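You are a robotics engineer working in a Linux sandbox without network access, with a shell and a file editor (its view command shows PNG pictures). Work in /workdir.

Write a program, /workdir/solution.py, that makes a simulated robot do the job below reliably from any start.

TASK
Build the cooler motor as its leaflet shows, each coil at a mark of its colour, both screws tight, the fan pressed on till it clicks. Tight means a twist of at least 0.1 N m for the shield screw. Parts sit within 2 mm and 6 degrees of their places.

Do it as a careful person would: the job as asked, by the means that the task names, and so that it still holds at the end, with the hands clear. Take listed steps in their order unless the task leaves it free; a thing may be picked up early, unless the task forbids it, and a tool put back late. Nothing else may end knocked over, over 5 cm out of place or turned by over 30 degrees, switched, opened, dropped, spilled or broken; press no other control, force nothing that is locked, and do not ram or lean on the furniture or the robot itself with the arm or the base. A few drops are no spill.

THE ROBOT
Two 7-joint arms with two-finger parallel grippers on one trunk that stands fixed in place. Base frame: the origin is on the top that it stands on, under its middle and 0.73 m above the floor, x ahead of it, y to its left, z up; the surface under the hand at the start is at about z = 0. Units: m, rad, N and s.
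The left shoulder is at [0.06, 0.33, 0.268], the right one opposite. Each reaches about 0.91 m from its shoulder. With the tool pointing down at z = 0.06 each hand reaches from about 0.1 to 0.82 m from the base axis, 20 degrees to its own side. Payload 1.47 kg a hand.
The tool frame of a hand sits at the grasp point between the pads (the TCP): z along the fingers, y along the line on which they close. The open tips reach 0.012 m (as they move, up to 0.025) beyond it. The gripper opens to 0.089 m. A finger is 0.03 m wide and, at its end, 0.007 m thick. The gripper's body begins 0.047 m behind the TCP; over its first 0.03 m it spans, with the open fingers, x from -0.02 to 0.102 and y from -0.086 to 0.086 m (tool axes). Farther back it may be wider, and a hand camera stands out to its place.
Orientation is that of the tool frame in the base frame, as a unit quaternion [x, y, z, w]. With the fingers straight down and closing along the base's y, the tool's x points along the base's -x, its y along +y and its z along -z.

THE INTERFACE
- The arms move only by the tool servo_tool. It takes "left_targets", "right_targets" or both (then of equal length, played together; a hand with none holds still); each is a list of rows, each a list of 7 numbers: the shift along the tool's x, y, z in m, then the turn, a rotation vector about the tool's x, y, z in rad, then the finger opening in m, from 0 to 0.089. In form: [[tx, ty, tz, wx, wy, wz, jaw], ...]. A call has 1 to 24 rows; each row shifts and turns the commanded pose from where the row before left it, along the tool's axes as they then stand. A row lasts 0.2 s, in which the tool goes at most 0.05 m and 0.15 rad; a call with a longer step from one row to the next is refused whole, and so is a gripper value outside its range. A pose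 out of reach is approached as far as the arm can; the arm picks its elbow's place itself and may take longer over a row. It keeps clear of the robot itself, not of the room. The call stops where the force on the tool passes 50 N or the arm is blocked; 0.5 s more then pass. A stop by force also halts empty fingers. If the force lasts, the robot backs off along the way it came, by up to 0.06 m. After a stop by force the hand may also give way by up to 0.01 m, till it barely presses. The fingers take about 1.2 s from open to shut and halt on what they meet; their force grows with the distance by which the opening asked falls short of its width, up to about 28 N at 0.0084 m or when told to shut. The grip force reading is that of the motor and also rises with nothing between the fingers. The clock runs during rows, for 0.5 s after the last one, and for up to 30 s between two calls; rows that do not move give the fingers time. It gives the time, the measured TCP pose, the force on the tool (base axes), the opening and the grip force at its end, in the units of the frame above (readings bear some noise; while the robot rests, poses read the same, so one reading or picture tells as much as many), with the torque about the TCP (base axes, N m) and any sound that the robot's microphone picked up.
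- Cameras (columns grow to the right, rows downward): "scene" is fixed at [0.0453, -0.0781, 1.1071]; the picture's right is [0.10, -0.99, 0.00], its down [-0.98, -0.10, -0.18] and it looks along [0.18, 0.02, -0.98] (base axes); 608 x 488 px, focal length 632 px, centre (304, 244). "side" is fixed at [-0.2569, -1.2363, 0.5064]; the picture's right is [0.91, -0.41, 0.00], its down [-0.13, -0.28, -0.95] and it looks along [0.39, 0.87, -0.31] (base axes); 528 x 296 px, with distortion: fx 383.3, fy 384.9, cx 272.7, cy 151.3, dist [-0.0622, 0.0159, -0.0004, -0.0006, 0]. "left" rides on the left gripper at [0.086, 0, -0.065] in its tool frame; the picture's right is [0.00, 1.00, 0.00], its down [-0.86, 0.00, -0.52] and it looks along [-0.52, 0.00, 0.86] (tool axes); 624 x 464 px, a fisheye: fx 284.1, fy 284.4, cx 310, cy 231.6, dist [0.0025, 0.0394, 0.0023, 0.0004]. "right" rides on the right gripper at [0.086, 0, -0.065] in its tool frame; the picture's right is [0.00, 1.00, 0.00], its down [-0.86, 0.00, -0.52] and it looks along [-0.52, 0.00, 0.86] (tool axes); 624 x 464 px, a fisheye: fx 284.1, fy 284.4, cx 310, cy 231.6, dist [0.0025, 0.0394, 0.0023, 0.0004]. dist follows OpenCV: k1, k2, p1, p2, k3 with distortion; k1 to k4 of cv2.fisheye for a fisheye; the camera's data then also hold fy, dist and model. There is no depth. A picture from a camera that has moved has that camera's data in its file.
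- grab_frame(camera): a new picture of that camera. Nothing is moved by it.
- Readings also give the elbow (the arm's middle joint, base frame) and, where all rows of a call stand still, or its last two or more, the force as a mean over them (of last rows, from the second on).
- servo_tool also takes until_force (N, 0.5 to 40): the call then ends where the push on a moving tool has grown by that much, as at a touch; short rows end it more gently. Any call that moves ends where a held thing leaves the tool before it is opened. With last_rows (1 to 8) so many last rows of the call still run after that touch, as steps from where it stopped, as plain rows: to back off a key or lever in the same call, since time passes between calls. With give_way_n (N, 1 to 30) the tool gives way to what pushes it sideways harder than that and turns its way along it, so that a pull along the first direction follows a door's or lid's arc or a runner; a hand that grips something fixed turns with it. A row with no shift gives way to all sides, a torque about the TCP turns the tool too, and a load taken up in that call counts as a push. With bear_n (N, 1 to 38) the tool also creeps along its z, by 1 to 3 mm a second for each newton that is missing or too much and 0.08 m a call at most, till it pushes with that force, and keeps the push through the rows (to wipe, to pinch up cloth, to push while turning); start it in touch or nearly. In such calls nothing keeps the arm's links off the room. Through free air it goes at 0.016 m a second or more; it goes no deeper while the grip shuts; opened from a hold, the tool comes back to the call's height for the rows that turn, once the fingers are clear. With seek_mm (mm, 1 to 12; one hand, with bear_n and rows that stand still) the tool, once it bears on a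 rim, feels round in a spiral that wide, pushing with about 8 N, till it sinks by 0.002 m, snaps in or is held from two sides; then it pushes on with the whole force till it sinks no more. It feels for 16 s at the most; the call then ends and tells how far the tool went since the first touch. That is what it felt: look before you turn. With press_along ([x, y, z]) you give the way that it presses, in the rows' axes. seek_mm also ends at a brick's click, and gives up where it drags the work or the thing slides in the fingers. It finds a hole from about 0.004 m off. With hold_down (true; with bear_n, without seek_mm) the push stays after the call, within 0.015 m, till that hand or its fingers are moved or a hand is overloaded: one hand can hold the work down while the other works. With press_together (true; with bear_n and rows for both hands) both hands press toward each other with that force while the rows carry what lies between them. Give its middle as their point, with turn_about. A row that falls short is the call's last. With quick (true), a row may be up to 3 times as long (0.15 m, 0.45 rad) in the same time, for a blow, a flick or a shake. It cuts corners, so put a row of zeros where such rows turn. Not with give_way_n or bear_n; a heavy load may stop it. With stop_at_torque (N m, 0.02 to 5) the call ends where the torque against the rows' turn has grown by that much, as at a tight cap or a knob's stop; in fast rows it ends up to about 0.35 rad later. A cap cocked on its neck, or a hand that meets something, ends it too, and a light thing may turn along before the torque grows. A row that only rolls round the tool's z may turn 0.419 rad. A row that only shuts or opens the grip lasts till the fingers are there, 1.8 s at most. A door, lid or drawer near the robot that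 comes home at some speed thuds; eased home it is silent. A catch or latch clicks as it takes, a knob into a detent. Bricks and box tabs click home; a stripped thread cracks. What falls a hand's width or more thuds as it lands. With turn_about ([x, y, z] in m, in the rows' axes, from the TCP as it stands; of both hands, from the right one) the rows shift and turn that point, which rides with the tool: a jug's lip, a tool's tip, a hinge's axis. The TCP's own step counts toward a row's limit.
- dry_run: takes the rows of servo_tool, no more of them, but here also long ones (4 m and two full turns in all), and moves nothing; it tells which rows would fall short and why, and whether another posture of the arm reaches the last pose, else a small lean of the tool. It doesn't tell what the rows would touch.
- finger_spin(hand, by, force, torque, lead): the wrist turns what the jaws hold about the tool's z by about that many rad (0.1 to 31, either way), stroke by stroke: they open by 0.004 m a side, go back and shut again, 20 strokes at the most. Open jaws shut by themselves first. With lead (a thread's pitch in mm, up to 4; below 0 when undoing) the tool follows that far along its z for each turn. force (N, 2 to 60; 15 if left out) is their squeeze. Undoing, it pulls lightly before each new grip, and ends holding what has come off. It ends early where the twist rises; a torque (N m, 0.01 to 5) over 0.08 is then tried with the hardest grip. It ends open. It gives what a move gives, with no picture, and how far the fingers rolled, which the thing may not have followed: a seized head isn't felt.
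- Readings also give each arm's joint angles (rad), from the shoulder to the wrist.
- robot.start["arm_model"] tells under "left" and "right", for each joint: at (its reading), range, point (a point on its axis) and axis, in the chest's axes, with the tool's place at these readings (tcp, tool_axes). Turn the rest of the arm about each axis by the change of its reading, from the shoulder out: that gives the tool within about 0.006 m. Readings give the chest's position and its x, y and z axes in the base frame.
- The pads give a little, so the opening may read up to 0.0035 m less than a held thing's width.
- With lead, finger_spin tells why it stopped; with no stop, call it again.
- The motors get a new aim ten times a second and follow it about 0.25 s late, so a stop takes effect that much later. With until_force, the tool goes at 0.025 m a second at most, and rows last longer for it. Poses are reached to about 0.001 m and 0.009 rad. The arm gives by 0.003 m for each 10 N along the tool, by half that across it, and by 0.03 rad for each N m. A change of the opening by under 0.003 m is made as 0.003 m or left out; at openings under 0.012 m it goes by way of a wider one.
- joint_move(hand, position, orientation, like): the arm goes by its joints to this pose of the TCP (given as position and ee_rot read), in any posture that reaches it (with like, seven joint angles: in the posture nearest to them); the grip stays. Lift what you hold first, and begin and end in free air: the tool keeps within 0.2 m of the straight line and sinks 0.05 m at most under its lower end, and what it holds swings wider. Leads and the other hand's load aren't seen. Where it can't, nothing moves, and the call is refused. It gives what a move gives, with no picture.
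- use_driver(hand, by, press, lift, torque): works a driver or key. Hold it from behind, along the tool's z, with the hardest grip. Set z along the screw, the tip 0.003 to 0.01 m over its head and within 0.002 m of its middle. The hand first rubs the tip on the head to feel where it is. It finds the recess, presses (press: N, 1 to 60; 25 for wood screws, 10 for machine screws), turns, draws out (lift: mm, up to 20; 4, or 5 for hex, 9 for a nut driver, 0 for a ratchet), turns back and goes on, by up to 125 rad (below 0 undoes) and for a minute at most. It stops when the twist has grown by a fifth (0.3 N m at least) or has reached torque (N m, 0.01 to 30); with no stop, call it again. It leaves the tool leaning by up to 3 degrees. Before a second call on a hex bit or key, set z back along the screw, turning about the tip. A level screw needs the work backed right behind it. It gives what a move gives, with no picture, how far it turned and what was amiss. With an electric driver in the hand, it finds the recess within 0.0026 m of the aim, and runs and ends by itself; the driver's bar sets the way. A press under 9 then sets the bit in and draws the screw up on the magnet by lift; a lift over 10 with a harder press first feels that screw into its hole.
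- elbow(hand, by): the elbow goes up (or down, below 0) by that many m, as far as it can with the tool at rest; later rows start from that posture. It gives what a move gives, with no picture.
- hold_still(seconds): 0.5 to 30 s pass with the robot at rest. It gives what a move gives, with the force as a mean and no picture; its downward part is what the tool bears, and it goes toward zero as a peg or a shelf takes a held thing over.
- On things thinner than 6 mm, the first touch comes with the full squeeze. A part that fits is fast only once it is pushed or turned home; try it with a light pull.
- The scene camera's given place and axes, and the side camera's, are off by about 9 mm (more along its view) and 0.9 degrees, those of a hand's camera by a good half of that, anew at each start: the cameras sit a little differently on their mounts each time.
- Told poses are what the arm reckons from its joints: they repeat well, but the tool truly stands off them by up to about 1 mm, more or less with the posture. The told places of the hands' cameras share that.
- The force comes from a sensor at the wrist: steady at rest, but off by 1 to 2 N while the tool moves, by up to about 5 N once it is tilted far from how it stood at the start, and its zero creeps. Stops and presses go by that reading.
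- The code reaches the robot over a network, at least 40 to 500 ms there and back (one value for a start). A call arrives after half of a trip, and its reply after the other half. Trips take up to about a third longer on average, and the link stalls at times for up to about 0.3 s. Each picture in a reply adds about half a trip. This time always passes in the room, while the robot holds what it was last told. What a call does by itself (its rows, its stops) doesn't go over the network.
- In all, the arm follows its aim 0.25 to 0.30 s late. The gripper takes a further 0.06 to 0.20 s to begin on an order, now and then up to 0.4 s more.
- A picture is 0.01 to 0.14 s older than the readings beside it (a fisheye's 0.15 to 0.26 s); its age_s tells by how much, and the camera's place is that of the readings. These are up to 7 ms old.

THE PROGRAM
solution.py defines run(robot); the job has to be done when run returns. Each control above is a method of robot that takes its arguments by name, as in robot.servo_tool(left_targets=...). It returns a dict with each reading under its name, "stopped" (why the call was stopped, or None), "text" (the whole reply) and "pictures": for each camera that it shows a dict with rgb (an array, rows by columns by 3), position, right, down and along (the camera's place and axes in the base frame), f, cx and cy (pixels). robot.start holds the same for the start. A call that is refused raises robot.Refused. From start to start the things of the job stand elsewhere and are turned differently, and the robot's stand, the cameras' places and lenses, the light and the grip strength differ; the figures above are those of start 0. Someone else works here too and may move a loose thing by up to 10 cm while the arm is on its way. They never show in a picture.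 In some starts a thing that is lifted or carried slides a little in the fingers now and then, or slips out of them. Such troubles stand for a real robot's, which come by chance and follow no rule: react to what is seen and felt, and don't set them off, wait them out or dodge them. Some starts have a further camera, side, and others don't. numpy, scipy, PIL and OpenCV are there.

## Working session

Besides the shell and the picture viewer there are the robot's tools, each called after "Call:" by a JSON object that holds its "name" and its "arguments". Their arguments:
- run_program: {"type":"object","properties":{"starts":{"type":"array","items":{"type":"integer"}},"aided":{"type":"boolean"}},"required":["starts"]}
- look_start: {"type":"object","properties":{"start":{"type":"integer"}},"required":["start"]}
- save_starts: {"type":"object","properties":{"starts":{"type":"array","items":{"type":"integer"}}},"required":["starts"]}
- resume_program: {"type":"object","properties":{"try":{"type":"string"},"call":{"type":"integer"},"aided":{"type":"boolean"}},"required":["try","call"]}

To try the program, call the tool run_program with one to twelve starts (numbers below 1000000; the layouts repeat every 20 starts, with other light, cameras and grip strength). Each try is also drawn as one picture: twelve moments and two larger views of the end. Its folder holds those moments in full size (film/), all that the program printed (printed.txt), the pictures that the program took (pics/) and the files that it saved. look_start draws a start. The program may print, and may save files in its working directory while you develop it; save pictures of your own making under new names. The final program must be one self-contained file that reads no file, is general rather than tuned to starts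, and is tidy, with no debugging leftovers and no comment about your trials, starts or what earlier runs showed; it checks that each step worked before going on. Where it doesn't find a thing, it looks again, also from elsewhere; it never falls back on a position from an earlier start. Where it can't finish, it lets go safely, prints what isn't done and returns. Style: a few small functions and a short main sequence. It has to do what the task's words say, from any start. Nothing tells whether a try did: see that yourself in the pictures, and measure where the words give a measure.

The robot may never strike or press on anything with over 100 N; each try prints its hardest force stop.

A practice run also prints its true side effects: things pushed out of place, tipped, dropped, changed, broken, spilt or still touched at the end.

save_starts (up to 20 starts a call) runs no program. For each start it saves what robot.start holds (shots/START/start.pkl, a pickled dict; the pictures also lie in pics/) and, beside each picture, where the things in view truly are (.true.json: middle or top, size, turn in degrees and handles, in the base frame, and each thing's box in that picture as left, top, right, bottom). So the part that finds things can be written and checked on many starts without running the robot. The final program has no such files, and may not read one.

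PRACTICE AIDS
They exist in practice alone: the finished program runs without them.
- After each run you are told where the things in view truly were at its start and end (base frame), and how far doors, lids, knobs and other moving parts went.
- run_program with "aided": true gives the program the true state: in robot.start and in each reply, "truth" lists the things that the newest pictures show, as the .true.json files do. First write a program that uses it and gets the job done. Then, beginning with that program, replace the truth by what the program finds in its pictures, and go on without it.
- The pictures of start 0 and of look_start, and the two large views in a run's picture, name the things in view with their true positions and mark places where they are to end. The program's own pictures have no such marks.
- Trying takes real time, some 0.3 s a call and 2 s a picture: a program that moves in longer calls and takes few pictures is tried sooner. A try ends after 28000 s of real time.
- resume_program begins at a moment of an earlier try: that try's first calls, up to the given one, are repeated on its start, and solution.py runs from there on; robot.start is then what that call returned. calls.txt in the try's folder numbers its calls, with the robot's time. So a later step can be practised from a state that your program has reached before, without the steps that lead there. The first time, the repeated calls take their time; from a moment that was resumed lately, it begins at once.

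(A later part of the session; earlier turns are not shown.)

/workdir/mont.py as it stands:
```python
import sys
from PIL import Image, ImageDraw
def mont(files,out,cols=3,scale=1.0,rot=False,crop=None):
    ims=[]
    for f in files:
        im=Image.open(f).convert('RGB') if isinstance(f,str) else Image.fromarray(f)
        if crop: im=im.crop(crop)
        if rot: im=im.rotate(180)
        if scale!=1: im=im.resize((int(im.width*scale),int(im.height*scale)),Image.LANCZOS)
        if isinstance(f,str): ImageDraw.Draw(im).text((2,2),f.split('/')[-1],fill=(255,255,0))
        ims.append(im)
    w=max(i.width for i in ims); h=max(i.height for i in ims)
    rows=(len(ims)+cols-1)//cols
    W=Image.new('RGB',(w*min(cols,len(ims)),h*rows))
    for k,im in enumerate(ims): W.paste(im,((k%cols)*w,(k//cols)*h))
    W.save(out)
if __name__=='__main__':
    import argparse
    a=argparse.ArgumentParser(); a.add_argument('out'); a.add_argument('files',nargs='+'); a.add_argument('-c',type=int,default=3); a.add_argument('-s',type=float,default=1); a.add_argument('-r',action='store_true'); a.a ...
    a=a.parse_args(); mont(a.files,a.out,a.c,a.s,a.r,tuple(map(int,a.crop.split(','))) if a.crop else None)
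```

```bash
cd /workdir && cat src/h_fitting.py src/i_driving.py
```

```text
# ---------------------------------------------------------------- fitting the parts

HARDEST_PUSH = 44  # N


@dataclass
class Step:
    """A part's place in the motor (mm): the height of its middle, the height at which fingertips `gap` apart rest on
    it, how far above its seat it is let go, and from how far above that it would drag along what it sticks on."""
    kind: Kind
    height: float
    felt: float
    gap: float = 0
    drop: float = 0.5
    drags: float = np.inf

    def seats(self, bench):
        """The part's free seats, in the motor's frame."""
        radius, angles = ((COIL_RADIUS, bench.marks[self.kind]) if self.kind in bench.marks else
                          (LUG_RADIUS, (90, 270)) if self.kind is SCREW else (0, [0]))
        seats = [turn("z", angle) @ shift(radius, 0, self.height * MM) for angle in angles]
        fitted = [thing.place for thing in bench.of(self.kind) if thing.fitted]
        return [seat for seat in seats if all(length((bench.motor @ seat)[:3, 3] - place) > 0.01 for place in fitted)]


def motor_top(bench):
    return max(thing.top for thing in bench.things if thing.fitted)


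def lower_in(arm, tool, step):
    """Lowers the held part till the tool is there, feeling round for the way where it sticks; True if it got there."""
    searches = 2
    for force in (3, 3, 6, 6, 6, 6, 6):
        before = arm.tool[2, 3]
        arm.feel(shift(z=tool[2, 3] - 0.002 - arm.aim[2, 3]) @ arm.aim, force)
        left = arm.tool[2, 3] - tool[2, 3]
        note("left", round(left * 1e3, 1), ((arm.tool - tool)[:2, 3] * 1e3).round(1))
        stuck = arm.tool[2, 3] > before - 0.001
        if left < 0.0015 or stuck and searches < 1 + (left < 0.003):
            break
        searches -= stuck
        if stuck and left > step.drags * MM:
            arm.hop_down(arm.tool[2, 3] - 0.0025, force=3 if step.kind is SCREW else 6)
        elif stuck:
            reply = arm.bear(DOWN, 6, seek_mm=3)
            note("seek", reply["stopped"], ((arm.tool - tool)[:3, 3] * 1e3).round(1))
    return arm.tool[2, 3] < tool[2, 3] + 0.0045


def sight_lug(bench, arm, seat):
    """Measures the hole for the held screw from just above it."""
    lug = bench.motor @ seat
    come_down(arm, shift(z=0.022) @ lug @ inverse(arm.grasp))
    view = bench.look(arm)
    track_held(arm, view)
    found = best_fit(LUG, [shift(*aside) @ lug for aside in level_shifts(0.003, 5)], [view], (1.5, 1.5, 0.01, 0.01, 0.01, 0.01))
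    note("lug", ((found - lug)[:2, 3] * 1e3).round(1))
    bench.move_motor(shift(*(found - lug)[:2, 3]))


def insert(bench, arm, step, seat):
    """Brings the held part over its seat, lowers it in and lets go."""
    def tool():
        return shift(z=step.drop * MM) @ bench.motor @ seat @ inverse(arm.grasp)

    thing, views = arm.held, [look_over(bench, arm, tool(), bench.lead.place)]
    for gap in (0.012, 0.004):
        bench.track_motor(views)
        track_held(arm, views[-1])
        come_down(arm, raised(tool(), arm.outline(), motor_top(bench) + gap))
        views += [bench.look(arm)] if len(views) < 2 else []
    if step.kind is SCREW:
        sight_lug(bench, arm, seat)
        come_down(arm, shift(z=0.016) @ tool())
    thing.tried += (tool(),)
    hold, arm.clicked, stuck = arm.hold(), False, False
    with suppress(Trouble):  # if the part slips out now, touch will tell whether it is in
        stuck = not lower_in(arm, tool(), step)
        if step.kind is SHIELD and not stuck:
            arm.feel(tool(), force=6)  # nothing but the screws will centre it
    if stuck:
        lift(arm)
        if len(thing.tried) % 2:
            set_aside(bench, arm)
        raise Trouble(f"the {thing.kind.name} would not go in")
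    if 0.0015 < apart(arm.tool, tool()) and step.kind not in (SHIELD, SCREW):
        bench.move_motor(shift(*(arm.tool - tool())[:2, 3]))
    thing.at, thing.fitted, thing.score = bench.motor @ seat, True, 1.0
    bench.unchecked = arm, thing, hold
    arm.held = None
    arm.grip(hold.opening)


def snap_on(arm):
    """Presses down, harder and harder, till a click is heard."""
    idle = arm.push
    for _ in range(20):
        if arm.clicked or arm.push - idle > HARDEST_PUSH:
            break
        arm.feel(shift(z=-0.002) @ arm.aim, force=None, pace=0.0007)
        note("push", round(arm.push - idle, 1), arm.clicked)


def press_home(bench, arm, step, place):
    """Presses on a part with the fingertips; gives how far it stands above its seat."""
    tool = tool_down((*place[:2], step.felt * MM + finger_reach(step.gap * MM)), heading(arm.aim[:3, 0]))
    clear = max(motor_top(bench), step.felt * MM) + 0.015
    lift(arm, clear)
    arm.slide(raised(tool, arm.outline(), clear))
    arm.grip(step.gap * MM)
    arm.feel(shift(z=0.008) @ tool, pace=0.003)
    for force, enough in ((3, 0.001), (8, 0.002), (16, 0.002), (3, 0.002)):
        arm.feel(shift(z=-0.004 - 0.0004 * force) @ tool, force, pace=0.0008)
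        note("proud", round((arm.tool[2, 3] - tool[2, 3]) * 1e3, 1))
        if arm.tool[2, 3] < tool[2, 3] + enough or step.kind is FAN and force > 3:
            break
        if force > 10:
            arm.bear(DOWN, 10, seek_mm=1.5)  # a cocked part comes straight when it is wiggled
            arm.rise(0.004)
    if step.kind is FAN and abs(arm.tool[2, 3] - tool[2, 3]) < 0.005:
        snap_on(arm)
    proud = arm.tool[2, 3] - tool[2, 3]
    lift(arm, clear + 0.01)
    return proud


def lugs_are_home(bench, arm, shield):
    """Measures where the shield has come to rest; True if both its lugs are over those of the housing."""
    arm.grip(OPEN)
    views = [bench.look(arm), look_over(bench, arm, shift(z=0.05) @ arm.aim, shield.place)]
    found = best_fit(SHIELD, [shield.at @ turn("z", angle) for angle in range(-10, 11, 5)], views, (2, 2, 1, 0.01, 0.01, 2))
    shield.at = shift(z=shield.place[2] - found[2, 3]) @ found
    seat = SHIELD.nearest_twin(bench.part(HOUSING).at, shield.at)
    note("shield off by", (step_between(seat, shield.at) * (1e3, 1e3, 0, 0, 0, 57)).round(1))
    return max(apart(seat @ shift(y=y), shield.at @ shift(y=y)) for y in both(LUG_RADIUS)) < 0.003


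def take_back(bench, arm, thing, hold, proud):
    """Takes a part that stands so far off its seat out of the motor again."""
    loose = Thing(thing.kind, shift(z=proud) @ thing.at, 1.0, tried=thing.tried)
    tool = loose.at @ hold.tool
    arm.grip(hold.opening)
    come_down(arm, raised(tool, arm.outline(), max(motor_top(bench), loose.top) + 0.004))
    arm.feel(tool)
    close_on(arm, loose, hold)
    lift(arm)
    bench.things[bench.things.index(thing)] = loose


def bring(bench, step):
    """Puts a part into one of its seats."""
    def goals():
        return [shift(z=step.drop * MM) @ bench.motor @ seat for seat in step.seats(bench)]

    arm = holder(bench) or fetch(bench, step.kind, dict.fromkeys(bench.arms, goals()))
    goal = where_to(bench, arm, goals()) if arm.held.kind is step.kind else None
    if goal is None:
        set_aside(bench, arm)
        raise Trouble(f"the {step.kind.name} has to be taken another way")
    insert(bench, arm, step, inverse(bench.motor) @ shift(z=-step.drop * MM) @ goal)


def fit(bench, step):
    """Fits one part and checks by touch that it sits."""
    if bench.unchecked:
        arm, thing, hold = bench.unchecked
        bench.track_motor([look_over(bench, arm, thing.at @ hold.tool, bench.lead.place)])
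    else:
        bring(bench, step)
        arm, thing, hold = bench.unchecked
    proud = press_home(bench, arm, step, thing.place)
    sits = arm.clicked if step.kind is FAN else -0.0025 < proud < 0.002
    sits = sits and (step.kind is not SHIELD or lugs_are_home(bench, arm, thing))
    if not sits and proud > -0.0025:
        take_back(bench, arm, thing, hold, proud)
    elif not sits:
        thing.score, thing.fitted = 0.0, False
    bench.unchecked = None
    if not sits:
        raise Trouble(f"the {step.kind.name} does not sit right ({proud / MM:.1f} mm high)")


# ---------------------------------------------------------------- the screwdriver

SIDE_HOLD, END_HOLD = HOLDS[DRIVER][0], holds(-60, 32, 13, leans=(180,))[0]
STROKE = 1.5 * np.pi  # three quarters of a turn, so that the bit meets the cross again
LOOSE_RECESS, TIGHT_RECESS = 0.0572, 0.0512  # the tip's height in the screw before and after


def meeting(arm):
    """The driver's pose for passing it between this arm, which has it from the side, and the other."""
    side = np.sign(arm.base[1])
    return tool_down((0.33, side * 0.11, 0.22), side * 90, -45) @ inverse(SIDE_HOLD.tool)


def from_behind(arm):
    """Whether the arm holds the driver along its fingers."""
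    return arm.grasp[2, 2] > 0.7


def hand_over(bench, giver):
    """Passes the driver to the other hand, which takes it from the side if the giver has it from behind, and back."""
    taker, thing, back = bench.other(giver), giver.held, from_behind(giver)
    at = meeting(taker if back else giver)
    behind = max((at @ twin @ END_HOLD.tool for twin in DRIVER.twins), key=lambda tool: tool[0, 0])
    given, taken = (behind, at @ SIDE_HOLD.tool)[::1 if back else -1]
    hold = SIDE_HOLD if back else END_HOLD
    travel(bench, giver, given)
    track_held(giver, bench.look(giver), (3, 3, 3, 3, 3, 0.01) if back else (2, 0.3, 2, 1, 4, 1))
    giver.slide(DRIVER.nearest_twin(at, thing.at) @ inverse(giver.grasp))
    taker.grip(hold.width + 0.025)
    swing(bench, taker, taken @ shift(z=-0.1))
    try:
        giver.rows([np.zeros(6)])
        taker.slide(taken, force=5)
        thing.at = taken @ inverse(hold.tool)
        close_on(taker, thing, hold)
    except Trouble:
        taker.slide(taken @ shift(z=-0.1))
        raise
    giver.held = None
    giver.grip(0.06)
    giver.slide(giver.aim @ shift(z=-0.1))
    return taker


def tip_over(bench, arm, place, tip):
    """(cost, pose) of the upright tool with its point `tip` at that place, the wrist wound back for a stroke."""
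    tool = tool_down(place, heading(place - arm.base) + np.degrees(STROKE) / 2) @ shift(*-tip)
    return best_tool(bench, arm, [tool], END_HOLD.width, [tip], arm.held)[0], tool


def take_driver(bench):
    """Gets the driver into a hand that reaches both screws, held from behind; gives that arm."""
    arm = holder(bench)
    if arm and from_behind(arm):
        return arm
    tip = carried(inverse(END_HOLD.tool), TIP)
    costs = {arm: max(tip_over(bench, arm, screw.place, tip)[0] for screw in bench.of(SCREW)) for arm in bench.arms}
    goals = {giver: [meeting(giver)] for giver in bench.arms if costs[bench.other(giver)] < min(costs.values()) + 1.5}
    if not goals:
        raise Trouble("neither hand reaches the screws with the driver")
    if arm and (arm not in goals or where_to(bench, arm, goals[arm]) is None):
        set_aside(bench, arm)
    return hand_over(bench, holder(bench) or fetch(bench, DRIVER, goals))


def tip_of(arm, tool):
    return carried(tool @ arm.grasp, TIP)


def sight_tip(arm, views):
    """Finds the driver's dark tip in pictures with different backgrounds: it swings between the pads as it works."""
    def darkness(view):
        def brightness(*spots):
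            return np.mean([picked(image, view.pixels(carried(view.tool, tips + np.array(spot) * MM))) for spot in spots], 0)
        image = tints(view.rgb, view.wood)[2]
        beside = [brightness((0, y, -4), (0, y, -12)) for y in both(5.5)] + [brightness((-4, -1.5, 0), (-4, 1.5, 0), (-6, 0, 0))]
        return np.min(beside, axis=0) - brightness(*product([0], (-1, 0, 1), (-3, -6)))

    def point_at(tip):
        arm.grasp = pose(Rotation.align_vectors([tip - (0, 0, 0.012)], [(0, 0, 1)])[0].as_matrix(), tip) @ shift(*-TIP)

    x, y = np.meshgrid(np.arange(-0.03, 0.03, 0.0005), np.arange(-0.01, 0.01, 0.0005))
    tips = np.dstack([x, y, np.full(x.shape, tip_of(arm, np.eye(4))[2])])
    point_at(tips.reshape(-1, 3)[np.min([darkness(view) for view in views], axis=0).argmax()])
    fits = [inverse(view.tool) @ refine(BIT, view.tool @ arm.grasp @ shift(*TIP), [arm.unmasked(view)],
                                        (1, 1, 0.01, 0.3, 0.3, 0.01), axes=view.tool[:3, :3])[0] for view in views]
    note("tip", (tip_of(arm, np.eye(4)) * 1e3).round(1), (np.array(fits)[:, :2, 3] * 1e3).round(1).tolist())
    point_at(np.mean(fits, axis=0)[:3, 3])


def gauge(bench, arm, screw):
    """Measures the driver in the hand: its length by touching the bench near the screw, its tip by sight."""
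    spots = sorted(grid(square(screw.place, 0.16), 0.04), key=lambda spot: length(spot - screw.place))
    for spot in (spot for spot in spots if bench.room(shift(*spot), level_shifts(0.01, 3), arm.held) > 0.025):
        cost, tool = tip_over(bench, arm, spot, tip_of(arm, np.eye(4)))
        if cost < 4:
            break
    travel(bench, arm, raised(tool, arm.outline()))
    come_down(arm, shift(z=0.025) @ tool)
    if arm.feel(shift(z=-0.02) @ tool) < 0.002:
        raise Trouble("the driver's tip did not meet the bench")
    note("driver longer by", round(tip_of(arm, arm.tool)[2] * 1e3, 1))
    arm.grasp = shift(z=tip_of(arm, arm.tool)[2]) @ arm.grasp
    arm.rise(0.03)
    view = bench.look(arm)
    arm.slide(shift(0.008, 0.008, 0.01) @ arm.aim)
    sight_tip(arm, [view, bench.look(arm)])


def aim(bench, arm, screw):
    """Sets the driver's tip on the screw's head."""
    gauge(bench, arm, screw)
    tool = tip_over(bench, arm, screw.place, tip_of(arm, np.eye(4)))[1]
    views = [look_over(bench, arm, tool, bench.lead.place)]
    bench.track_motor(views)
    come_down(arm, shift(z=0.035) @ tool)
    views.append(bench.look(arm))
    bench.track_motor(views)
    for height in (0.02, 0.016):
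        arm.slide(shift(*screw.place + (0, 0, height) - tip_of(arm, views[-1].tool)) @ arm.aim, force=3)
        views.append(bench.look(arm))
    if arm.feel(shift(*screw.place - tip_of(arm, views[-1].tool)) @ arm.aim) < 0.001:
        raise Trouble("the driver missed the screw")
    note("touched", (tip_of(arm, arm.tool) * 1e3).round(1), (screw.place * 1e3).round(1))


def find_recess(arm, level):
    """Feels round on the head if the tip stands well above the level that it should have in the recess."""
    high, before = tip_of(arm, arm.tool)[2] - level, arm.aim
    if high > 0.0018:
        arm.hop_down(arm.tool[2, 3] - min(high - 0.0012, 0.0018))
        arm.grasp = shift(*(before - arm.aim)[:2, 3] @ arm.aim[:2, :3]) @ arm.grasp


def spin(arm, angle, calls=1, **options):
    """Turns the driver about its tip, the slower the more calls it may take; gives what stopped it."""
    for _ in range(calls):
        stop = arm.rows([(0, 0, 0, 0, 0, angle / calls / 24)] * 24, turn_about=tip_of(arm, np.eye(4)).tolist(), **options)["stopped"]
        if stop:
            break
    arm.aim = arm.tool
    return stop


def tighten(bench, screw):
    """Drives a screw stroke by stroke till its head is down and the twist has grown."""
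    arm = take_driver(bench)
    aim(bench, arm, screw)
    level = TIGHT_RECESS if screw.tried else LOOSE_RECESS
    screw.tried += (arm.tool,)
    for _ in range(12):
        find_recess(arm, level)
        start, before = arm.aim, tip_of(arm, arm.tool)[2]
        stop = spin(arm, STROKE, 3 if before < TIGHT_RECESS + 0.0016 else 1, bear_n=10, stop_at_torque=0.2)
        level = tip_of(arm, arm.tool)[2]
        note("stroke", round(before * 1e3, 1), ((tip_of(arm, arm.tool) - screw.place * (1, 1, 0)) * 1e3).round(1), stop)
        arm.rise(0.011)
        if stop and "torque" in stop and abs(level - TIGHT_RECESS) < 0.0015:
            return
        if stop or level < max(before - 0.0045, TIGHT_RECESS - 0.0015):
            break
        spin(arm, -STROKE)
        arm.aim = shift(z=arm.tool[2, 3] - start[2, 3]) @ start
        arm.feel(shift(z=level - before - 0.003) @ start)
    raise Trouble("the screw is not tight yet")


def return_driver(bench, home):
    """Lays the driver back where it lay."""
    poses = [shift(*aside) @ nudged(home, np.array([0, 0, 0, 0, 0, angle]))
             for aside in level_shifts(0.012, 2) for angle in (-0.15, 0, 0.15)]
    arm = holder(bench)
    if arm and from_behind(arm):
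        arm = hand_over(bench, arm)
    if arm and where_to(bench, arm, poses) is None:
        set_aside(bench, arm)
    arm = holder(bench) or fetch(bench, DRIVER, dict.fromkeys(bench.arms, poses))
    at = where_to(bench, arm, poses)
    if at is None:
        raise Trouble("the driver has to be taken another way")
    lay_down(bench, arm, at)
```

```bash
cd /workdir && cat xdev.py ed.py lg.py
```

```text
# ---- development harness
import pickle, time, os, copy, traceback, builtins
np.set_printoptions(precision=4,suppress=True,linewidth=200)
LOG=open('log.txt','w'); SN=[]; RB=None
def note(*w): builtins.print(f'{RB.n:4d}',*w,file=LOG,flush=True)
class Stop(Exception): pass
TROUBLES=[]; MAXT=14
def print(*w):
    note('!!',*w); builtins.print(RB.n,*w); TROUBLES.append(w)
    if len(TROUBLES)>=MAXT or 'to be seen' in str(w[0]): raise Stop
class Proxy:
    def __init__(s,robot): s.r=robot; s.start=robot.start; s.Refused=robot.Refused; s.n=0; s.truth=robot.start.get('truth'); s.t=0
    def __getattr__(s,name):
        f=getattr(s.r,name)
        def g(**k):
            s.n+=1
            try: r=f(**k)
            except s.Refused as e: s.n-=1; note('REFUSED',name,k.get('hand'),np.round(k.get('position',0),3),np.round(k.get('orientation',0),2),np.round(k.get('like',0),2),str(e)[:150]); raise
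            s.truth=r.get('truth',s.truth); s.t=r.get('t',s.t)
            x=[l[:150] for l in r['text'].split('\n') if l and not l.startswith(('t:','left_','right_','chest','truth','picture','stops so far','head pan')) and 'joints allow' not in l]
            if x and name!='grab_frame':
                h='left' if 'left_targets' in k or k.get('hand')=='left' else 'right'
                note('   .',name,h[0],x,np.round(r[h+'_ft_force'],1))
            return r
        return g
def snap(view,kind,at,tag,n=160):
    p=Patch(view,at[:3,3],1.25*kind.radius+0.006,n); im=np.clip(255*(np.maximum(p.rgb,0)/255)**(1/1.4),0,255).astype(np.uint8)
    f=kind.regions[p.draw(kind.solids,at)[1]]; e=(f!=np.roll(f,1,0))|(f!=np.roll(f,1,1)); im[e]=(im[e]*0.55+np.array([0,255,0])*0.45)
    im[~p.free]=im[~p.free]*0.75+np.array([0,0,50]); im=np.ascontiguousarray(im[::-1,::-1]); cv2.putText(im,f'{RB.n} {tag}',(2,11),0,0.4,(255,255,0),1); SN.append(im)
KN={'washer':WASHER,'bearing':BEARING,'red pole':RED_COIL,'yellow pole':YELLOW_COIL,'rotor spacer':SPACER,'cage rotor':ROTOR,'motor shield':SHIELD,'shield screw':SCREW,'slinger':SLINGER,'fan':FAN,'screwdriver':DRIVER,'frame':HOUSING}
def tru(thing):
    c=[t for t in RB.truth or [] if next((k for n,k in KN.items() if n in t['name']),None) is thing.kind]
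    if c:
        t=min(c,key=lambda t:length(thing.place-t['centre'])); note('      true-est',((t['centre']-thing.place)*1e3).round(1),'yaw',t['yaw'],round(heading(thing.at[:3,0])),'tilt',t['tilt'])
VIEWS=[]
def keep(view,tag,things=()):
    pic=dict(view.picture); pic['rgb']=cv2.imencode('.jpg',pic['rgb'],[1,97,cv2.IMWRITE_JPEG_SAMPLING_FACTOR,cv2.IMWRITE_JPEG_SAMPLING_FACTOR_444])[1]; VIEWS.append((RB.n,tag,pic,view.tool,view.offset.copy(),np.packbits(view.free>0),[(t.kind.name,t.at.copy(),t.score,t.fitted) for t in things]))
def wrap():
    global track_held
    c,t,h,l=Bench.confirm,Bench.track,track_held,Bench.look
    def confirm(s,thing,views):
        try: c(s,thing,views)
        finally: snap(views[-1],thing.kind,thing.at,'conf'); tru(thing)
    def track(s,thing,views,fr):
        at=t(s,thing,views,fr); snap(views[-1],thing.kind,thing.at if at is None else at,'trk' if at is not None else 'LOST'); tru(thing); return at
    def held(arm,view,*a,**k):
        h(arm,view,*a,**k); snap(View(view.picture,view.tool,arm.gap,arm.offset),arm.held.kind,arm.held.at,'held'); tru(arm.held)
    def look(s,arm,reply=None):
        v=l(s,arm,reply)
        if KEEP: keep(v,arm.side,s.things)
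        return v
    Bench.confirm,Bench.track,track_held,Bench.look=confirm,track,held,look
def save_state(B,jobs_done):
    st=dict(n=RB.n,done=jobs_done,things=[(t.kind.name,t.at,t.score,t.fitted,t.tried) for t in B.things],area=B.area,marks={k.name:v for k,v in B.marks.items()},
      arms=[{k:v for k,v in a.__dict__.items() if k not in('robot','held')} for a in B.arms],held=[a.held and B.things.index(a.held) for a in B.arms])
    STATES.append(copy.deepcopy(st))
def load_state(B,st):
    K={k.name:k for k in KINDS+(LEAFLET,)}; B.things=[Thing(K[n],*r) for n,*r in st['things']]; B.area=st["area"]; B.wall=next(t.place[0] for t in B.things if t.kind is LEAFLET)+0.1; B.marks={K[n]:v for n,v in st['marks'].items()}
    for t in B.things: t.at=pose(Rotation.from_matrix(t.at[:3,:3]).as_matrix(),t.at[:3,3])
    for a,d,h in zip(B.arms,st['arms'],st['held']): a.__dict__.update(d); a.held=None if h is None else B.things[h]
    RB.n=st['n']
STATES=[]; RESUME=None; STOP=99; KEEP=True
real_run=run
def run(robot):
    global RB,persist,Bench
    RB=Proxy(robot); wrap(); p=persist; t0=time.time(); count=[0]; st=None
    if RESUME:
        d,k=RESUME; st=next(s for s in pickle.load(open(f'/workdir/runs/{d}/states.pkl','rb')) if s['done']==k)
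        RB.start=pickle.load(open(f"/workdir/shots/{int(d.split('start')[1])%40}/start.pkl",'rb'))
    def top(action,bench,*a,**k):
        if action in (survey,fit,screw_down):
            i=count[0]; count[0]+=1
            if st and i<st['done']: return
            if st and i==st['done']: load_state(bench,st)
            save_state(bench,i); note('===== job',i,'t',RB.t,'real',round(time.time()-t0),'cpu',round(time.process_time()))
            if i>=STOP: raise Stop
        r=p(action,bench,*a,**k)
        if action is survey:
            for t in bench.things: note(t.kind.name,t.place,round(heading(t.at[:3,0])),round(t.at[2,2],2),round(t.score,2))
            note(bench.marks.values())
        return r
    persist=top
    try: real_run(RB)
    except Stop: pass
    except Exception: builtins.print(traceback.format_exc()[-1500:])
    finally:
        pickle.dump(STATES,open('states.pkl','wb'))
        pickle.dump(VIEWS,open('views.pkl','wb'))
        for k in range(0,len(SN),63):
            part=SN[k:k+63]; part+=[np.zeros_like(SN[0])]*(-len(part)%9)
            cv2.imwrite(f'snap{k//63}.jpg',np.vstack([np.hstack(part[i:i+9]) for i in range(0,len(part),9)])[...,::-1])
        builtins.print('calls',RB.n,'t',RB.t,'real',round(time.time()-t0))
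def path(p): return 'src/'+p.removeprefix('src/').removesuffix('.py')+'.py'
def sub(p,a,b):
    p=path(p); s=open(p).read(); assert a in s,(p,a[:60]); open(p,'w').write(s.replace(a,b,1))
def between(p,a,b,new):
    p=path(p); s=open(p).read(); i=s.index(a); j=s.index(b,i+1) if b else len(s); open(p,'w').write(s[:i]+new+s[j:])
import sys,re
d=sys.argv[1]; a=int(sys.argv[2]) if len(sys.argv)>2 else 0; b=int(sys.argv[3]) if len(sys.argv)>3 else 9999; skip=sys.argv[4] if len(sys.argv)>4 else '^$'
last=None
for l in open(f'runs/{d}/log.txt'):
    try: n=int(l[:4])
    except: continue
    l=re.sub(r"'stops so far[^']*'(, )?",'',l)
    if re.search(r'\. \w+ \w \[\] ',l) or re.search('===== [a-z ]*$',l): continue
    if not a<=n<=b or re.search(skip,l): continue
    l=re.sub(r'\["stopped in row (\d+) \(\w+ hand\): the force on the tool changed.*?"\]',r'touch@\1',l.rstrip()); l=re.sub(r' +',' ',l).replace('[ ','[').replace(' ]',']')
    if 'true-est' in l: print(' |',l.split('true-est')[1].strip(),end=''); continue
    l=l.replace('the commanded pose is now the measured one','').replace('(the readings are from after the stop)','').replace('np.float64','').replace(' hand): the force on the tool passed its limit at',')').replace('stopped in row','row').replace('it sank and bears again, or is held from two sides','sank')
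    key=l.split(' ')[:4]
    if 'move' in key and key[:3]==last: continue
    last=key[:3]; print('\n'+l.strip()[:170],end='')
print()
```

```bash
cd /workdir && cat t80.py && ls runs | tr '\n' ' ' && sed -n 1,400p dev.py | cut -c1-220
```

```text
from dev import *
import lib,re,sys,os
lib.note=lambda *a: None
def cases(d,word):
    L=open(f'runs/{d}/log.txt').read().split('\n'); out=[]
    for l,m in zip(L,L[1:]):
        if 'confirm '+word in l and 'true-est' in m: out.append((int(l[:4]),float(m.split('tilt')[1])))
    return out
for d in sys.argv[1:]:
    cs=cases(d,'rotor')
    if not cs: continue
    V=run_views(d,lambda n:any(c-4<=n<=c for c,_ in cs)); B=run_bench(d,1); ns=[c for c,_ in cs]
    for n,tilt in cs:
        i=next(i for i,v in enumerate(V) if v.n==n); vs=[V[i]]
        if i and V[i-1].n==n-3 and n-3 in ns and V[i].eye[2]<V[i-1].eye[2]-.02: vs=[V[i-1],V[i]]
        B.things=V[i].things; th=B.of(ROTOR)[0]; hid=B.near(th.place,.08,th); res=[]
        for st in range(3):
            at=best_poses(ROTOR,ROTOR.poses(th.place,0,st),vs[:2],.012,hid)[0]; s0=likeness(ROTOR,at,vs,hid); t=2 if st else .01
            at,e=refine(ROTOR,at,vs,(4,4,.01,t,t,10),hid); s=likeness(ROTOR,at,vs,hid); res.append((s0,s,e,e*(s+.2)))
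        res=np.array(res); ok=res[:,0]>res[:,0].max()-.25; best=np.argmax(res[:,3]*ok); true=int(np.argmin(np.abs(np.array([0,30,90])-tilt)))
        print(d[4:],n,len(vs),int(tilt),'OK ' if best==true else 'BAD',' | '.join('%.2f %.2f %4.0f'%tuple(r[:3]) for r in res),flush=True)
002_start0 003_start0 004_start0 005_start0 006_start0 007_start2 008_start2 009_start2 010_start2 011_start2 012_start2 013_start2 014_start2 015_start2 017_start16 017_start24 017_start30 017_start33 018_start2 019_start2 020_start13 020_start16 020_start2 020_start3 021_start0 022_start0 022_start2 022_start3 023_start0 024_start0 025_start0 026_start0 027_start10 027_start13 027_start16 027_start18 027_start2 027_start5 028_start0 028_start10 028_start13 028_start16 028_start18 028_start2 028_start5 028_start7 029_start0 029_start10 029_start13 029_start16 029_start18 029_start2 029_start5 029_start7 030_start0 031_start0 032_start1 032_start11 032_start12 032_start14 032_start15 032_start17 032_start19 032_start3 032_start4 032_start6 032_start8 032_start9 033_start1 034_start40 034_start41 034_start42 034_start45 034_start46 034_start47 034_start48 034_start50 034_start53 034_start56 034_start57 034_start58 035_start57 036_start4 036_start5 036_start6 036_start7 from lib import *
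import pickle, time
from mont import mont
np.set_printoptions(precision=4,suppress=True,linewidth=170)
MOUNT=pose(Rotation.from_euler('zxy',[90,0,-31.1],degrees=True).as_matrix(),(0.086,0,-0.0645))
D2={'l':np.array([-.0012,-.0023,.0079,-.0034,.0035,.0039]),'r':np.array([-.0025,-.0034,-.0027,-.007,-.0047,.009])}
def load(f,d):
    pic=pickle.load(open(f if f.endswith('.pkl') else f+'.pkl','rb'))
    return View(pic,told_pose(pic)@inverse(MOUNT),pic['gap'],d)
def overlay(v,kind,at,n=300,pad=1.15,lines=True,gain=1.4,extra=()):
    p=Patch(v,at[:3,3],pad*kind.radius+0.003,n); im=np.clip(255*(np.maximum(p.rgb,0)/255)**(1/gain),0,255).astype(np.uint8)
    if lines:
      for k,a in ((kind,at),*extra):
        f=k.regions[p.draw(k.solids,a)[1]]; e=(f!=np.roll(f,1,0))|(f!=np.roll(f,1,1)); im[e]=(im[e]*0.4+np.array([0,255,0])*0.6)
      im[~p.free]=im[~p.free]//2+np.array([0,0,70],np.uint8)
    return np.ascontiguousarray(im[::-1,::-1])
def txt(im,s,y=12):
    cv2.putText(im,s,(2,y),0,0.42,(255,255,0),1); return im
KN={'washer':WASHER,'bearing':BEARING,'red pole':RED_COIL,'yellow pole':YELLOW_COIL,'rotor spacer':SPACER,'cage rotor':ROTOR,'motor shield':SHIELD,'shield screw':SCREW,'slinger':SLINGER,'fan':FAN,'screwdriver':DRIVER,'fr
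def kind_of(t):
    return next((k for n,k in KN.items() if n in t['name']),None)
def true_pose(t):
    k=kind_of(t); y=t['yaw']
    if k in (SHIELD,HOUSING,LEAFLET): y+=90
    at=shift(*t['centre'])@turn('z',y)
    if k is DRIVER: at=at@k.stances[0][0]
    return at
def dataset(d):
    data,truth,model=pickle.load(open(f'runs/{d}/data.pkl','rb')); return data,truth
def views_of(data,off):
    return [View(pic,told_pose(pic)@inverse(MOUNT),gap,off[side]) for tag,side,pic,tool,gap,tr in data]
class Fake:
    def __init__(s,n): s.start=pickle.load(open(f'/workdir/shots/{n%40}/start.pkl','rb'))
def survey_of(d):
    n=int(d.split('start')[1]); B=Bench(Fake(n)); data,off,things=pickle.load(open(f'runs/{d}/survey.pkl','rb')); vs=[]
    for side,pic,tool,q,q2,gap in data:
        A=B.arms[side=='right']; O=B.other(A); A.angles,O.angles=q,q2; O.tool=O.chain(q2[None])[0][0]
        vs.append(View(pic,tool,gap,off[side],A.links(False)+O.links(True))); vs[-1].side=side
    return B,vs,things
def masked(v):
    im=v.rgb.astype(np.uint8).copy(); im[v.free==0]=im[v.free==0]//2+np.array([0,0,90],np.uint8); return im
import json,glob
def all_truth(n):
    out=[]
    for m in (n%20,n%20+20):
      for f in glob.glob(f'/workdir/shots/{m}/pics/*.true.json'):
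        t=json.load(open(f)); t=t if isinstance(t,list) else t['things']
        for x in t:
            if kind_of(x) and not any(o['name']==x['name'] and length(np.subtract(o['centre'],x['centre']))<.006 for o in out): out.append(x)
    return out
KK={k.name:k for k in KINDS+(LEAFLET,)}
def run_views(d,pick=lambda n:True):
    out=[]
    for n,side,pic,tool,off,free,things in pickle.load(open(f'/workdir/runs/{d}/views.pkl','rb')):
        if not pick(n): continue
        pic=dict(pic,rgb=cv2.imdecode(pic['rgb'],1)); v=View(pic,tool,0.089,off); v.free=np.unpackbits(free).reshape(v.free.shape); v.n,v.side=n,side
        v.things=[Thing(KK[k],*r) for k,*r in things]; out.append(v)
    return out
def run_bench(d,job):
    st=next(s for s in pickle.load(open(f'/workdir/runs/{d}/states.pkl','rb')) if s['done']==job)
    B=Bench(Fake(int(d.split('start')[1]))); B.things=[Thing(KK[n],*r) for n,*r in st['things']]; B.area=st["area"]; B.wall=next(t.place[0] for t in B.things if t.kind is LEAFLET)+0.1; B.marks={KK[n]:v for n,v in st['mar
    for a,x,h in zip(B.arms,st['arms'],st['held']): a.__dict__.update(x); a.held=None if h is None else B.things[h]
    return B
```

```bash
cd /workdir && cat src/c_vision.py
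```

```text
# ---------------------------------------------------------------- seeing

class View:
    """A picture of a hand's fisheye camera; `offset` is how the camera truly sits on its mount,
    `links` are the solids of the arms that may be in the way."""

    def __init__(self, picture, tool, gap, offset, links=()):
        self.picture, self.tool, self.offset = picture, tool, offset
        self.told = told_pose(picture)
        self.rgb = picture["rgb"]
        self.focal, self.middle = np.array([picture["f"], picture["fy"]]), np.array([picture["cx"], picture["cy"]])
        rows, columns = self.rgb.shape[:2]
        rays = self.rays(np.dstack(np.meshgrid(np.arange(columns), np.arange(rows)))[::2, ::2]).reshape(-1, 3)
        free = cast(gripper(round(gap / MM))[:-1], tool, self.eye, rays)[1] < 0
        free &= cast(links, np.eye(4), self.eye, rays)[1] < 0
        free &= rays @ self.camera[:3, 2] > np.cos(LENS_ANGLE)
        small = self.rgb[::2, ::2]
        self.free = cv2.resize(cv2.erode(free.reshape(small.shape[:2]).astype(np.uint8), np.ones((5, 5))),
                               (columns, rows), interpolation=cv2.INTER_NEAREST)
        self.wood = wood_colour(small.reshape(-1, 3)[free & (rays[:, 2] < -0.4)])

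    @lru_cache(maxsize=128)
    def _votes(self, colour):
        return np.int16(1000 * votes(tints(self.rgb, self.wood), colour) * self.free)

    def votes(self, colour, pixels):
        return picked(self._votes(colour), pixels) / np.float32(1000)

    @property
    def camera(self):
        return self.told @ nudged(np.eye(4), self.offset)

    @property
    def eye(self):
        return self.camera[:3, 3]

    def _bent(self, angle):
        return angle * np.polyval([*self.picture["dist"][::-1], 1], angle ** 2)

    def project(self, points):
        local = carried(inverse(self.camera), points)
        side = np.hypot(local[..., 0], local[..., 1]) + 1e-12
        scale = self._bent(np.arctan2(side, local[..., 2])) / side
        return self.middle + self.focal * local[..., :2] * scale[..., None]

    def rays(self, pixels):
        flat = (pixels - self.middle) / self.focal
        side, angles = np.linalg.norm(flat, axis=-1, keepdims=True) + 1e-12, np.linspace(0, 1.6, 400)
        angle = np.interp(side, self._bent(angles), angles)
        return np.concatenate([flat / side * np.sin(angle), np.cos(angle)], -1) @ self.camera[:3, :3].T

    def pixels(self, points):
        """Where rows of points appear, in the form that `picked` takes."""
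        return self.project(points).astype(np.float32)

    def unexplained(self, things):
        """The free part of the picture that none of these things covers."""
        free = self.free.copy()
        for thing in things:
            if unit(thing.place - self.eye) @ self.camera[:3, 2] > 0.3 - 3 * thing.kind.radius:
                for points in thing.kind.skins:
                    hull = cv2.convexHull(self.project(carried(thing.at, points)).round().astype(np.int32))
                    cv2.polylines(cv2.fillConvexPoly(free, hull, 0), [hull], True, 0, 4)
        return free

    def shows(self, points):
        """Whether the gripper and the picture's rim leave these points visible."""
        return picked(self.free, self.pixels(np.atleast_2d(points)[None]))[0] > 0


def picked(image, pixels):
    return cv2.remap(image, pixels, None, cv2.INTER_LINEAR)


LENS_ANGLE = 1.08


def told_pose(picture):
    axes = np.array([picture["right"], picture["down"], picture["along"]]).T
    return pose(Rotation.from_matrix(axes).as_matrix(), picture["position"])


def tints(rgb, wood):
    """Colours as compared with the bench's wood: redness, blueness and brightness, all as logarithms."""
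    red, green, blue = cv2.split(np.log(rgb / np.float32(wood) + 0.06))
    return np.array([red - green, blue - green, (red + green + blue) / 3])


TINTS = {  # the mean of the three, and their spread
    "wood": (0.01, 0.0, -0.15, 0.035, 0.035, 0.45), "red": (1.0, 0.08, -0.65, 0.3, 0.13, 0.5),
    "yellow": (0.02, -0.85, 0.0, 0.12, 0.25, 0.4), "copper": (0.42, -0.28, -0.8, 0.25, 0.3, 0.55),
    "white": (-0.07, 0.15, 0.25, 0.08, 0.09, 0.35), "iron": (-0.07, 0.18, -0.65, 0.07, 0.09, 0.4),
    "black": (-0.08, 0.18, -1.0, 0.06, 0.08, 0.3), "card": (-0.14, 0.21, 0.5, 0.05, 0.06, 0.22),
    "blue": (-0.1, 0.45, -1.0, 0.12, 0.09, 0.6), "seal": (0.45, 0.21, -0.3, 0.25, 0.07, 0.4),
    "steel": (-0.06, 0.23, 0.2, 0.1, 0.07, 0.45), "grey": (-0.14, 0.23, 0.15, 0.04, 0.06, 0.35),
    "brass": (0.06, -0.2, -0.3, 0.09, 0.18, 0.6), "teal": (-0.54, 0.15, -0.4, 0.13, 0.06, 0.45),
    "screw": (-0.06, 0.14, -0.6, 0.06, 0.08, 0.5), "cream": (-0.12, 0.17, 0.45, 0.04, 0.05, 0.22),
    "brown": (0.3, -0.16, -0.55, 0.06, 0.07, 0.3), "stator": (-0.14, 0.24, -0.3, 0.06, 0.05, 0.35),
    "core": (-0.07, 0.15, -0.85, 0.06, 0.07, 0.35), "tab": (-0.03, 0.14, -0.7, 0.08, 0.08, 0.6)}
STRONG = ("red", "yellow", "teal", "brown", "laden", "brass", "core", "other")  # on upright faces the others mirror the bench


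def votes(tint, colour):
    """From -1 to 1: how much more these tints look like that colour than like the bench or anything else."""
    def likelihood(name):
        mean, spread = np.float32(TINTS[name]).reshape(2, 3, 1, 1)
        return -0.5 * (((tint - mean) / spread) ** 2).sum(0) - np.log(spread).sum()
    if colour == "other":
        return -votes(tint, "wood")
    if colour == "hole":  # darker than all round it
        return np.tanh(4 * (cv2.morphologyEx(tint[2], cv2.MORPH_BLACKHAT, np.ones((31, 31))) - 0.3))
    if colour == "laden":  # the rail, with or without its rings
        return np.max([votes(tint, name) for name in ("brown", "seal", "blue", "steel")], axis=0)
    rival = np.maximum(likelihood("wood"), likelihood("brown") if colour == "brass" else -np.inf)
    vote = np.tanh((likelihood(colour) - np.logaddexp(rival, 0.0)) / 3)
    return cv2.morphologyEx(vote, cv2.MORPH_CLOSE, np.ones((21, 21))) if colour == "card" else vote  # over its drawings


def wood_colour(colours):
    """The bench's colour, from pixels of which many show it."""
    red, green, blue = colours.T
    wood = (red > 0.95 * green) & (red < 1.7 * green) & (blue < 0.9 * red) & (blue > 0.45 * green) & (green > 45)
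    return np.median(colours[wood] if wood.sum() > 200 else colours, axis=0) + 1e-3


class Patch:
    """A square part of a view, as a pinhole camera would see it that looks straight at a point."""

    def __init__(self, view, centre, radius, size):
        self.eye, self.size = view.eye, size
        along = unit(centre - self.eye)
        right = unit(np.cross(along, view.camera[:3, :3] @ (0.4, 0.9, 0)))
        self.axes = np.array([right, np.cross(along, right), along])
        self.focal = size / 2 * length(centre - self.eye) / radius
        self.rays = self.ray(np.dstack(np.meshgrid(np.arange(size), np.arange(size))))
        pixels = view.pixels(self.eye + self.rays)
        self.rgb, self.free = picked(np.float32(view.rgb), pixels), picked(view.free, pixels) > 0
        self.wood = view.wood
        self.blur = max(0.6, 0.9 * self.focal / view.focal[0])

    def ray(self, pixels):
        flat = (np.asarray(pixels) - (self.size - 1) / 2) / self.focal
        return unit(flat @ self.axes[:2] + self.axes[2])

    def draw(self, solids, at):
        depth, face = cast(solids, at, self.eye, self.rays.reshape(-1, 3))
        return depth.reshape(self.free.shape), face.reshape(self.free.shape)

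    def nearest(self, things):
        """The distance, pixel by pixel, to the nearest of these things."""
        depths = [self.draw(thing.kind.solids, thing.at)[0] for thing in things]
        return np.min([np.full(self.free.shape, np.inf)] + depths, axis=0)


def blurred(image, sigma):
    return cv2.GaussianBlur(image.astype(np.float32), (0, 0), sigma)


def outline_terms(patch, kind, at, hidden, softness):
    """Least-squares terms that pull the borders of the drawn faces onto those of the picture, and how much
    of the picture's detail these borders explain."""
    depth, face = patch.draw(kind.solids, at)
    face, depth = kind.regions[face], np.minimum(depth, 9)
    free = patch.free & ~(hidden < np.where(face < 0, length(at[:3, 3] - patch.eye), depth))
    image = np.sqrt(np.maximum(patch.rgb, 0) / patch.wood)
    sigma = np.hypot(patch.blur, softness)
    drawn, slopes = np.zeros_like(image), np.zeros((2, *image.shape), np.float32)
    for number in np.unique(face):
        soft = blurred(face == number, sigma)
        weight = ((face == number) * free * blurred(face == number, patch.blur) ** 6)[..., None]
        local = blurred(np.dstack([image * weight, weight]), 3 * patch.blur + softness)
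        mean = (image * weight).sum((0, 1)) / (weight.sum() + 1e-9)
        colour = (local[..., :3] + 1e-4 * mean) / (local[..., 3:] + 1e-4)
        drawn += soft[..., None] * colour
        slopes += np.array(np.gradient(soft))[::-1, ..., None] * colour
    error = (blurred(image, softness) if softness else image) - drawn
    width = np.ones((2 * int(2 * sigma) + 1,) * 2, np.uint8)
    depth = cv2.erode(depth, width)
    used = (depth < 9) & (cv2.erode(free.astype(np.uint8), width) > 0) & (np.abs(slopes).sum((0, 3)) > 0.005)
    seen = patch.rays[used] * depth[used, None]
    local = seen @ patch.axes.T
    flow = patch.focal / local[:, 2, None, None] * (patch.axes[:2] - (local[:, :2] / local[:, 2:])[..., None] * patch.axes[2])
    flow = np.concatenate([flow, np.cross((seen + patch.eye - at[:3, 3])[:, None], flow)], -1)
    jacobian = -np.einsum("dnc,ndk->nck", slopes[:, used], flow)
    left, whole = (0.003 + (rest[used] ** 2).sum(1) for rest in (error, image - blurred(image, 3 * sigma)))
    weight = 1 / left / (4 * sigma ** 2)
    return (np.einsum("n,nck,ncl->kl", weight, jacobian, jacobian),
            np.einsum("n,nck,nc->k", weight, jacobian, error[used]), np.log(whole / left).sum() / sigma ** 2)


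def refine(kind, at, views, freedom, hiding=(), axes=np.eye(3)):
    """The pose at which the shape best fits the views, and how much of their detail it explains. `freedom` is the
    expected error along and about `axes` (mm, degrees); `hiding` are things that may stand in the way."""
    spread = np.kron(np.eye(2), axes) * np.r_[np.array(freedom[:3]) * MM, np.radians(freedom[3:])]
    size = int(np.clip(2 * kind.radius / 0.0005, 80, 220))
    patches = [Patch(view, at[:3, 3], 1.1 * kind.radius + 0.005, size) for view in views]
    hidden, total = [patch.nearest(hiding) for patch in patches], np.zeros(6)
    for softness in (2.5, 2.5, 1.5, 1.5, 0.7, 0, 0, 0):
        terms = [outline_terms(patch, kind, nudged(at, spread @ total), depth, softness)
                 for patch, depth in zip(patches, hidden)]
        normal, pull, explained = (sum(column) for column in zip(*terms))
        total += 1.3 * np.linalg.solve(spread.T @ normal @ spread + np.eye(6), spread.T @ pull - total)
    return nudged(at, spread @ total), explained


def best_fit(kind, starts, views, freedom, hiding=()):
    """The best of the poses to which these starts lead."""
    return max((refine(kind, at, views, freedom, hiding) for at in starts), key=lambda fit: fit[1])[0]


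class Judge:
    """Scores poses of a shape near one place by the colours that a view has there: the shape's own colours on
    it, and round it the bare bench, or at least not more of the shape's colour."""

    def __init__(self, kind, view, place, hiding):
        self.kind, self.view = kind, view
        self.patch = Patch(view, place, 1.25 * kind.radius + 0.005, 80 if kind in (RAIL, DRIVER) else 44)
        self.hidden = self.patch.nearest(hiding)

    def tally(self, at, shifts):
        """For each shift of the pose: the votes on the shape, their number, those round it, and their number."""
        kind, view, patch = self.kind, self.view, self.patch
        depth, face = patch.draw(kind.solids, at)
        upward = np.r_[kind.normals @ at[2, :3], 0]
        colours = np.where((upward > 0.7) & (kind.colours == "core"), "grey", kind.colours)  # there it mirrors the light
        colours = np.where((upward > 0.35) | np.isin(colours, STRONG), colours, "any")[face]
        depth = np.minimum(depth, 9)
        blur = 2 * int(min(1.5 * patch.blur, 3)) + 1
        rim = cv2.erode(depth, np.ones((blur, blur))) == 9
        depth = np.where(face < 0, cv2.erode(depth, np.ones((blur + 4, blur + 4))), depth)
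        colours[face < 0] = "any"
        colours[rim] = np.where(np.isinf(self.hidden) & (kind is not LEAFLET), "wood", "rim")[rim]
        asked = (depth < 9) & (depth < self.hidden + 0.001) & (colours != "any")
        sums = np.zeros((4, len(shifts)))
        if asked.any():
            points = patch.eye + patch.rays[asked] * depth[asked, None]
            still, along_x, along_y = view.pixels(points + np.array([[[0, 0, 0]], [[MM, 0, 0]], [[0, MM, 0]]]))
            pixels = still + np.tensordot(np.float32(shifts[:, :2] / MM), [along_x - still, along_y - still], 1)
            for colour in set(colours[asked]):
                these, row = np.ascontiguousarray(pixels[:, colours[asked] == colour]), 2 * (colour in ("wood", "rim"))
                sums[row + 1] += picked(view.free, these).sum(1)
                if colour != "rim":
                    sums[row] += view.votes(colour, these).sum(1) * (0.4 if row else 1)
                if row:
                    sums[row] -= 0.6 * np.maximum(view.votes(kind.key, these), 0).sum(1)
        return sums


def level_shifts(reach, count):
    return np.array([(x, y, 0) for x in np.linspace(-reach, reach, count) for y in np.linspace(-reach, reach, count)])


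def likeness(kind, at, views, hiding=()):
    """Up to 1: how well the views agree that the shape is there; 0 if they hardly show it."""
    sums = sum(Judge(kind, view, at[:3, 3], hiding).tally(at, np.zeros((1, 3))) for view in views)[:, 0]
    return float(sums[0] / (sums[1] + 10) + sums[2] / (sums[3] + 10))


def best_poses(kind, poses, views, reach, hiding=()):
    """These poses, each moved level by up to `reach` to where the views vote most for it: the best few."""
    def ranked(candidates, shifts):
        judges = [Judge(kind, view, candidates[0][:3, 3], hiding) for view in views]
        totals = [sum(judge.tally(at, shifts) for judge in judges)[::2].sum(0) for at in candidates]
        return [(total.max(), shift(*shifts[total.argmax()]) @ at) for total, at in zip(totals, candidates)]

    step = min(0.2 * kind.radius, 0.8 * kind.spot * MM)
    rough = sorted(ranked(poses, level_shifts(reach, 2 * int(reach / step) + 3)), key=lambda pair: -pair[0])
    fine = [ranked([at], level_shifts(step, 7))[0] for _, at in rough[:6]]
    return [at for _, at in sorted(fine, key=lambda pair: -pair[0])]


def greyness(view, points, hiding):
    """Where the view shows a level grid of points, and how much greyer it is there than the ground (0 to 1)."""
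    pixels = view.pixels(points)
    free = picked(view.unexplained(hiding), pixels) > 0
    tint = np.dstack(tints(picked(np.float32(view.rgb), pixels), view.wood)[:2])
    ground = np.median(tint[free], axis=0) if free.any() else 0
    way = np.array([-0.1, 0.22]) - ground
    return free, np.clip((tint - ground) @ way / (way @ way + 0.002), -0.2, 1.2)


def screw_near(views, place, floor, reach, hiding):
    """The screw whose outline best matches what is grey near a place; shadows and grain leave no trace in that."""
    step, rim, count = 0.5 * MM, 42, int(reach / (0.5 * MM))
    side = np.arange(-count - rim, count + rim + 1) * step
    plane = np.dstack([*np.meshgrid(place[0] + side, place[1] + side), np.full((len(side),) * 2, floor + 0.005)])
    maps = [[np.float32(free * grey ** power) for power in range(3)] for view in views
            for free, grey in [greyness(view, plane, hiding)]]
    best = -np.inf, None
    for at, odds in [(at, 1 - 0.1 * stance) for stance in (0, 1) for at in SCREW.poses(place, floor, stance)]:
        sums = 0
        for view, (free, grey, squared) in zip(views, maps):
            rays, distance = unit(plane[count:-count, count:-count] - view.eye).reshape(-1, 3), length(view.eye - place)
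            shape = np.float32(cast(SCREW.solids, at, view.eye, rays)[1] >= 0).reshape(2 * rim + 1, -1)
            window = cv2.dilate(shape, cv2.getStructuringElement(cv2.MORPH_ELLIPSE, (27, 27)))
            shape = blurred(shape, 1.2 * distance / view.focal[0] / step)
            n, g, gg, s, ss, gs = (cv2.matchTemplate(*pair, cv2.TM_CCORR) for pair in (
                (free, window), (grey, window), (squared, window), (free, shape), (free, shape ** 2), (grey, shape)))
            sums += (np.array([gs, ss, gg]) - np.array([g * s, s * s, g * g]) / (n + 1)) * (0.2 / distance) ** 2
        gain = sums[0] / np.sqrt(sums[1] + 30)
        row, column = np.unravel_index(gain.argmax(), gain.shape)
        if odds * gain.max() > best[0]:
            score = float(gain.max() / np.sqrt(sums[2, row, column] + 10) - 0.3)
            best = odds * gain.max(), Thing(SCREW, shift(side[rim + column], side[rim + row]) @ at, score)
    return best[1]


def hints(kind, colour, views, area, hiding):
    """Places within the area (x from, to; y from, to) that have a spot of that colour and bare bench nearby,
    best first."""
    spacing = max(0.002, kind.spot * MM / 5)
    height = 0.5 * kind.poses((0, 0, 0))[0][2, 3] + 0.006
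    x, y = np.meshgrid(np.arange(*area[0], spacing), np.arange(*area[1], spacing))
    grid, sums = np.dstack([x, y, np.full(x.shape, height)]), np.zeros((3, *x.shape))
    for view in views:
        rows = np.abs(y[:, 0] - view.eye[1]) < 0.25 + view.eye[2] / 2
        if not rows.any():
            continue
        pixels = view.pixels(grid[rows])
        weight = picked(view.unexplained(hiding), pixels) * (0.09 / ((grid[rows] - view.eye) ** 2).sum(2)) ** 3
        sums[:, rows] += weight * np.array([np.maximum(view.votes(colour, pixels), 0), view.votes("wood", pixels) > -0.2,
                                            np.ones(weight.shape)])
    share, wood = sums[:2] / (sums[2] + 0.02)
    sigma = kind.spot * MM / spacing
    spots = blurred(share, sigma) - 0.7 * blurred(share, 2.5 * sigma)
    peaks = (spots == cv2.dilate(spots, np.ones((5, 5)))) & (spots > 0.04)
    peaks &= blurred(wood, (0.02 + kind.radius / 2) / spacing) > 0.1
    return grid[peaks][np.argsort(-spots[peaks])]


def leaflet_pose(at, views):
    """The leaflet is too large for one picture. This is the pose near `at` at which, in all views together,
    its foot and its sides part the white of the card from the rest."""
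    foot = shift(-0.097, 0, -0.132)
    for reach in (0.03, 0.03, 0.012, 0.012, 0.005, 0.0025):
        rims = [[(-out, y, 0) for y in np.linspace(-0.18, 0.18, 13)]
                + [(up, side * (0.21 + out), 0) for up in np.linspace(0.04, 0.2, 6) for side in (1, -1)] for out in both(reach)]
        poses = [at @ foot @ shift(*step) @ turn("z", angle) for step in level_shifts(reach, 5)
                 for angle in np.linspace(-250, 250, 5) * reach]
        inner, outer = np.stack([carried(guess @ turn("y", -59.7), rims) for guess in poses], 1)
        scores = sum(view.votes("card", view.pixels(inner)) - 1.5 * np.maximum(view.votes("card", view.pixels(outer)), 0)
                     for view in views)
        at = poses[scores.sum(1).argmax()] @ inverse(foot)
    return at
```

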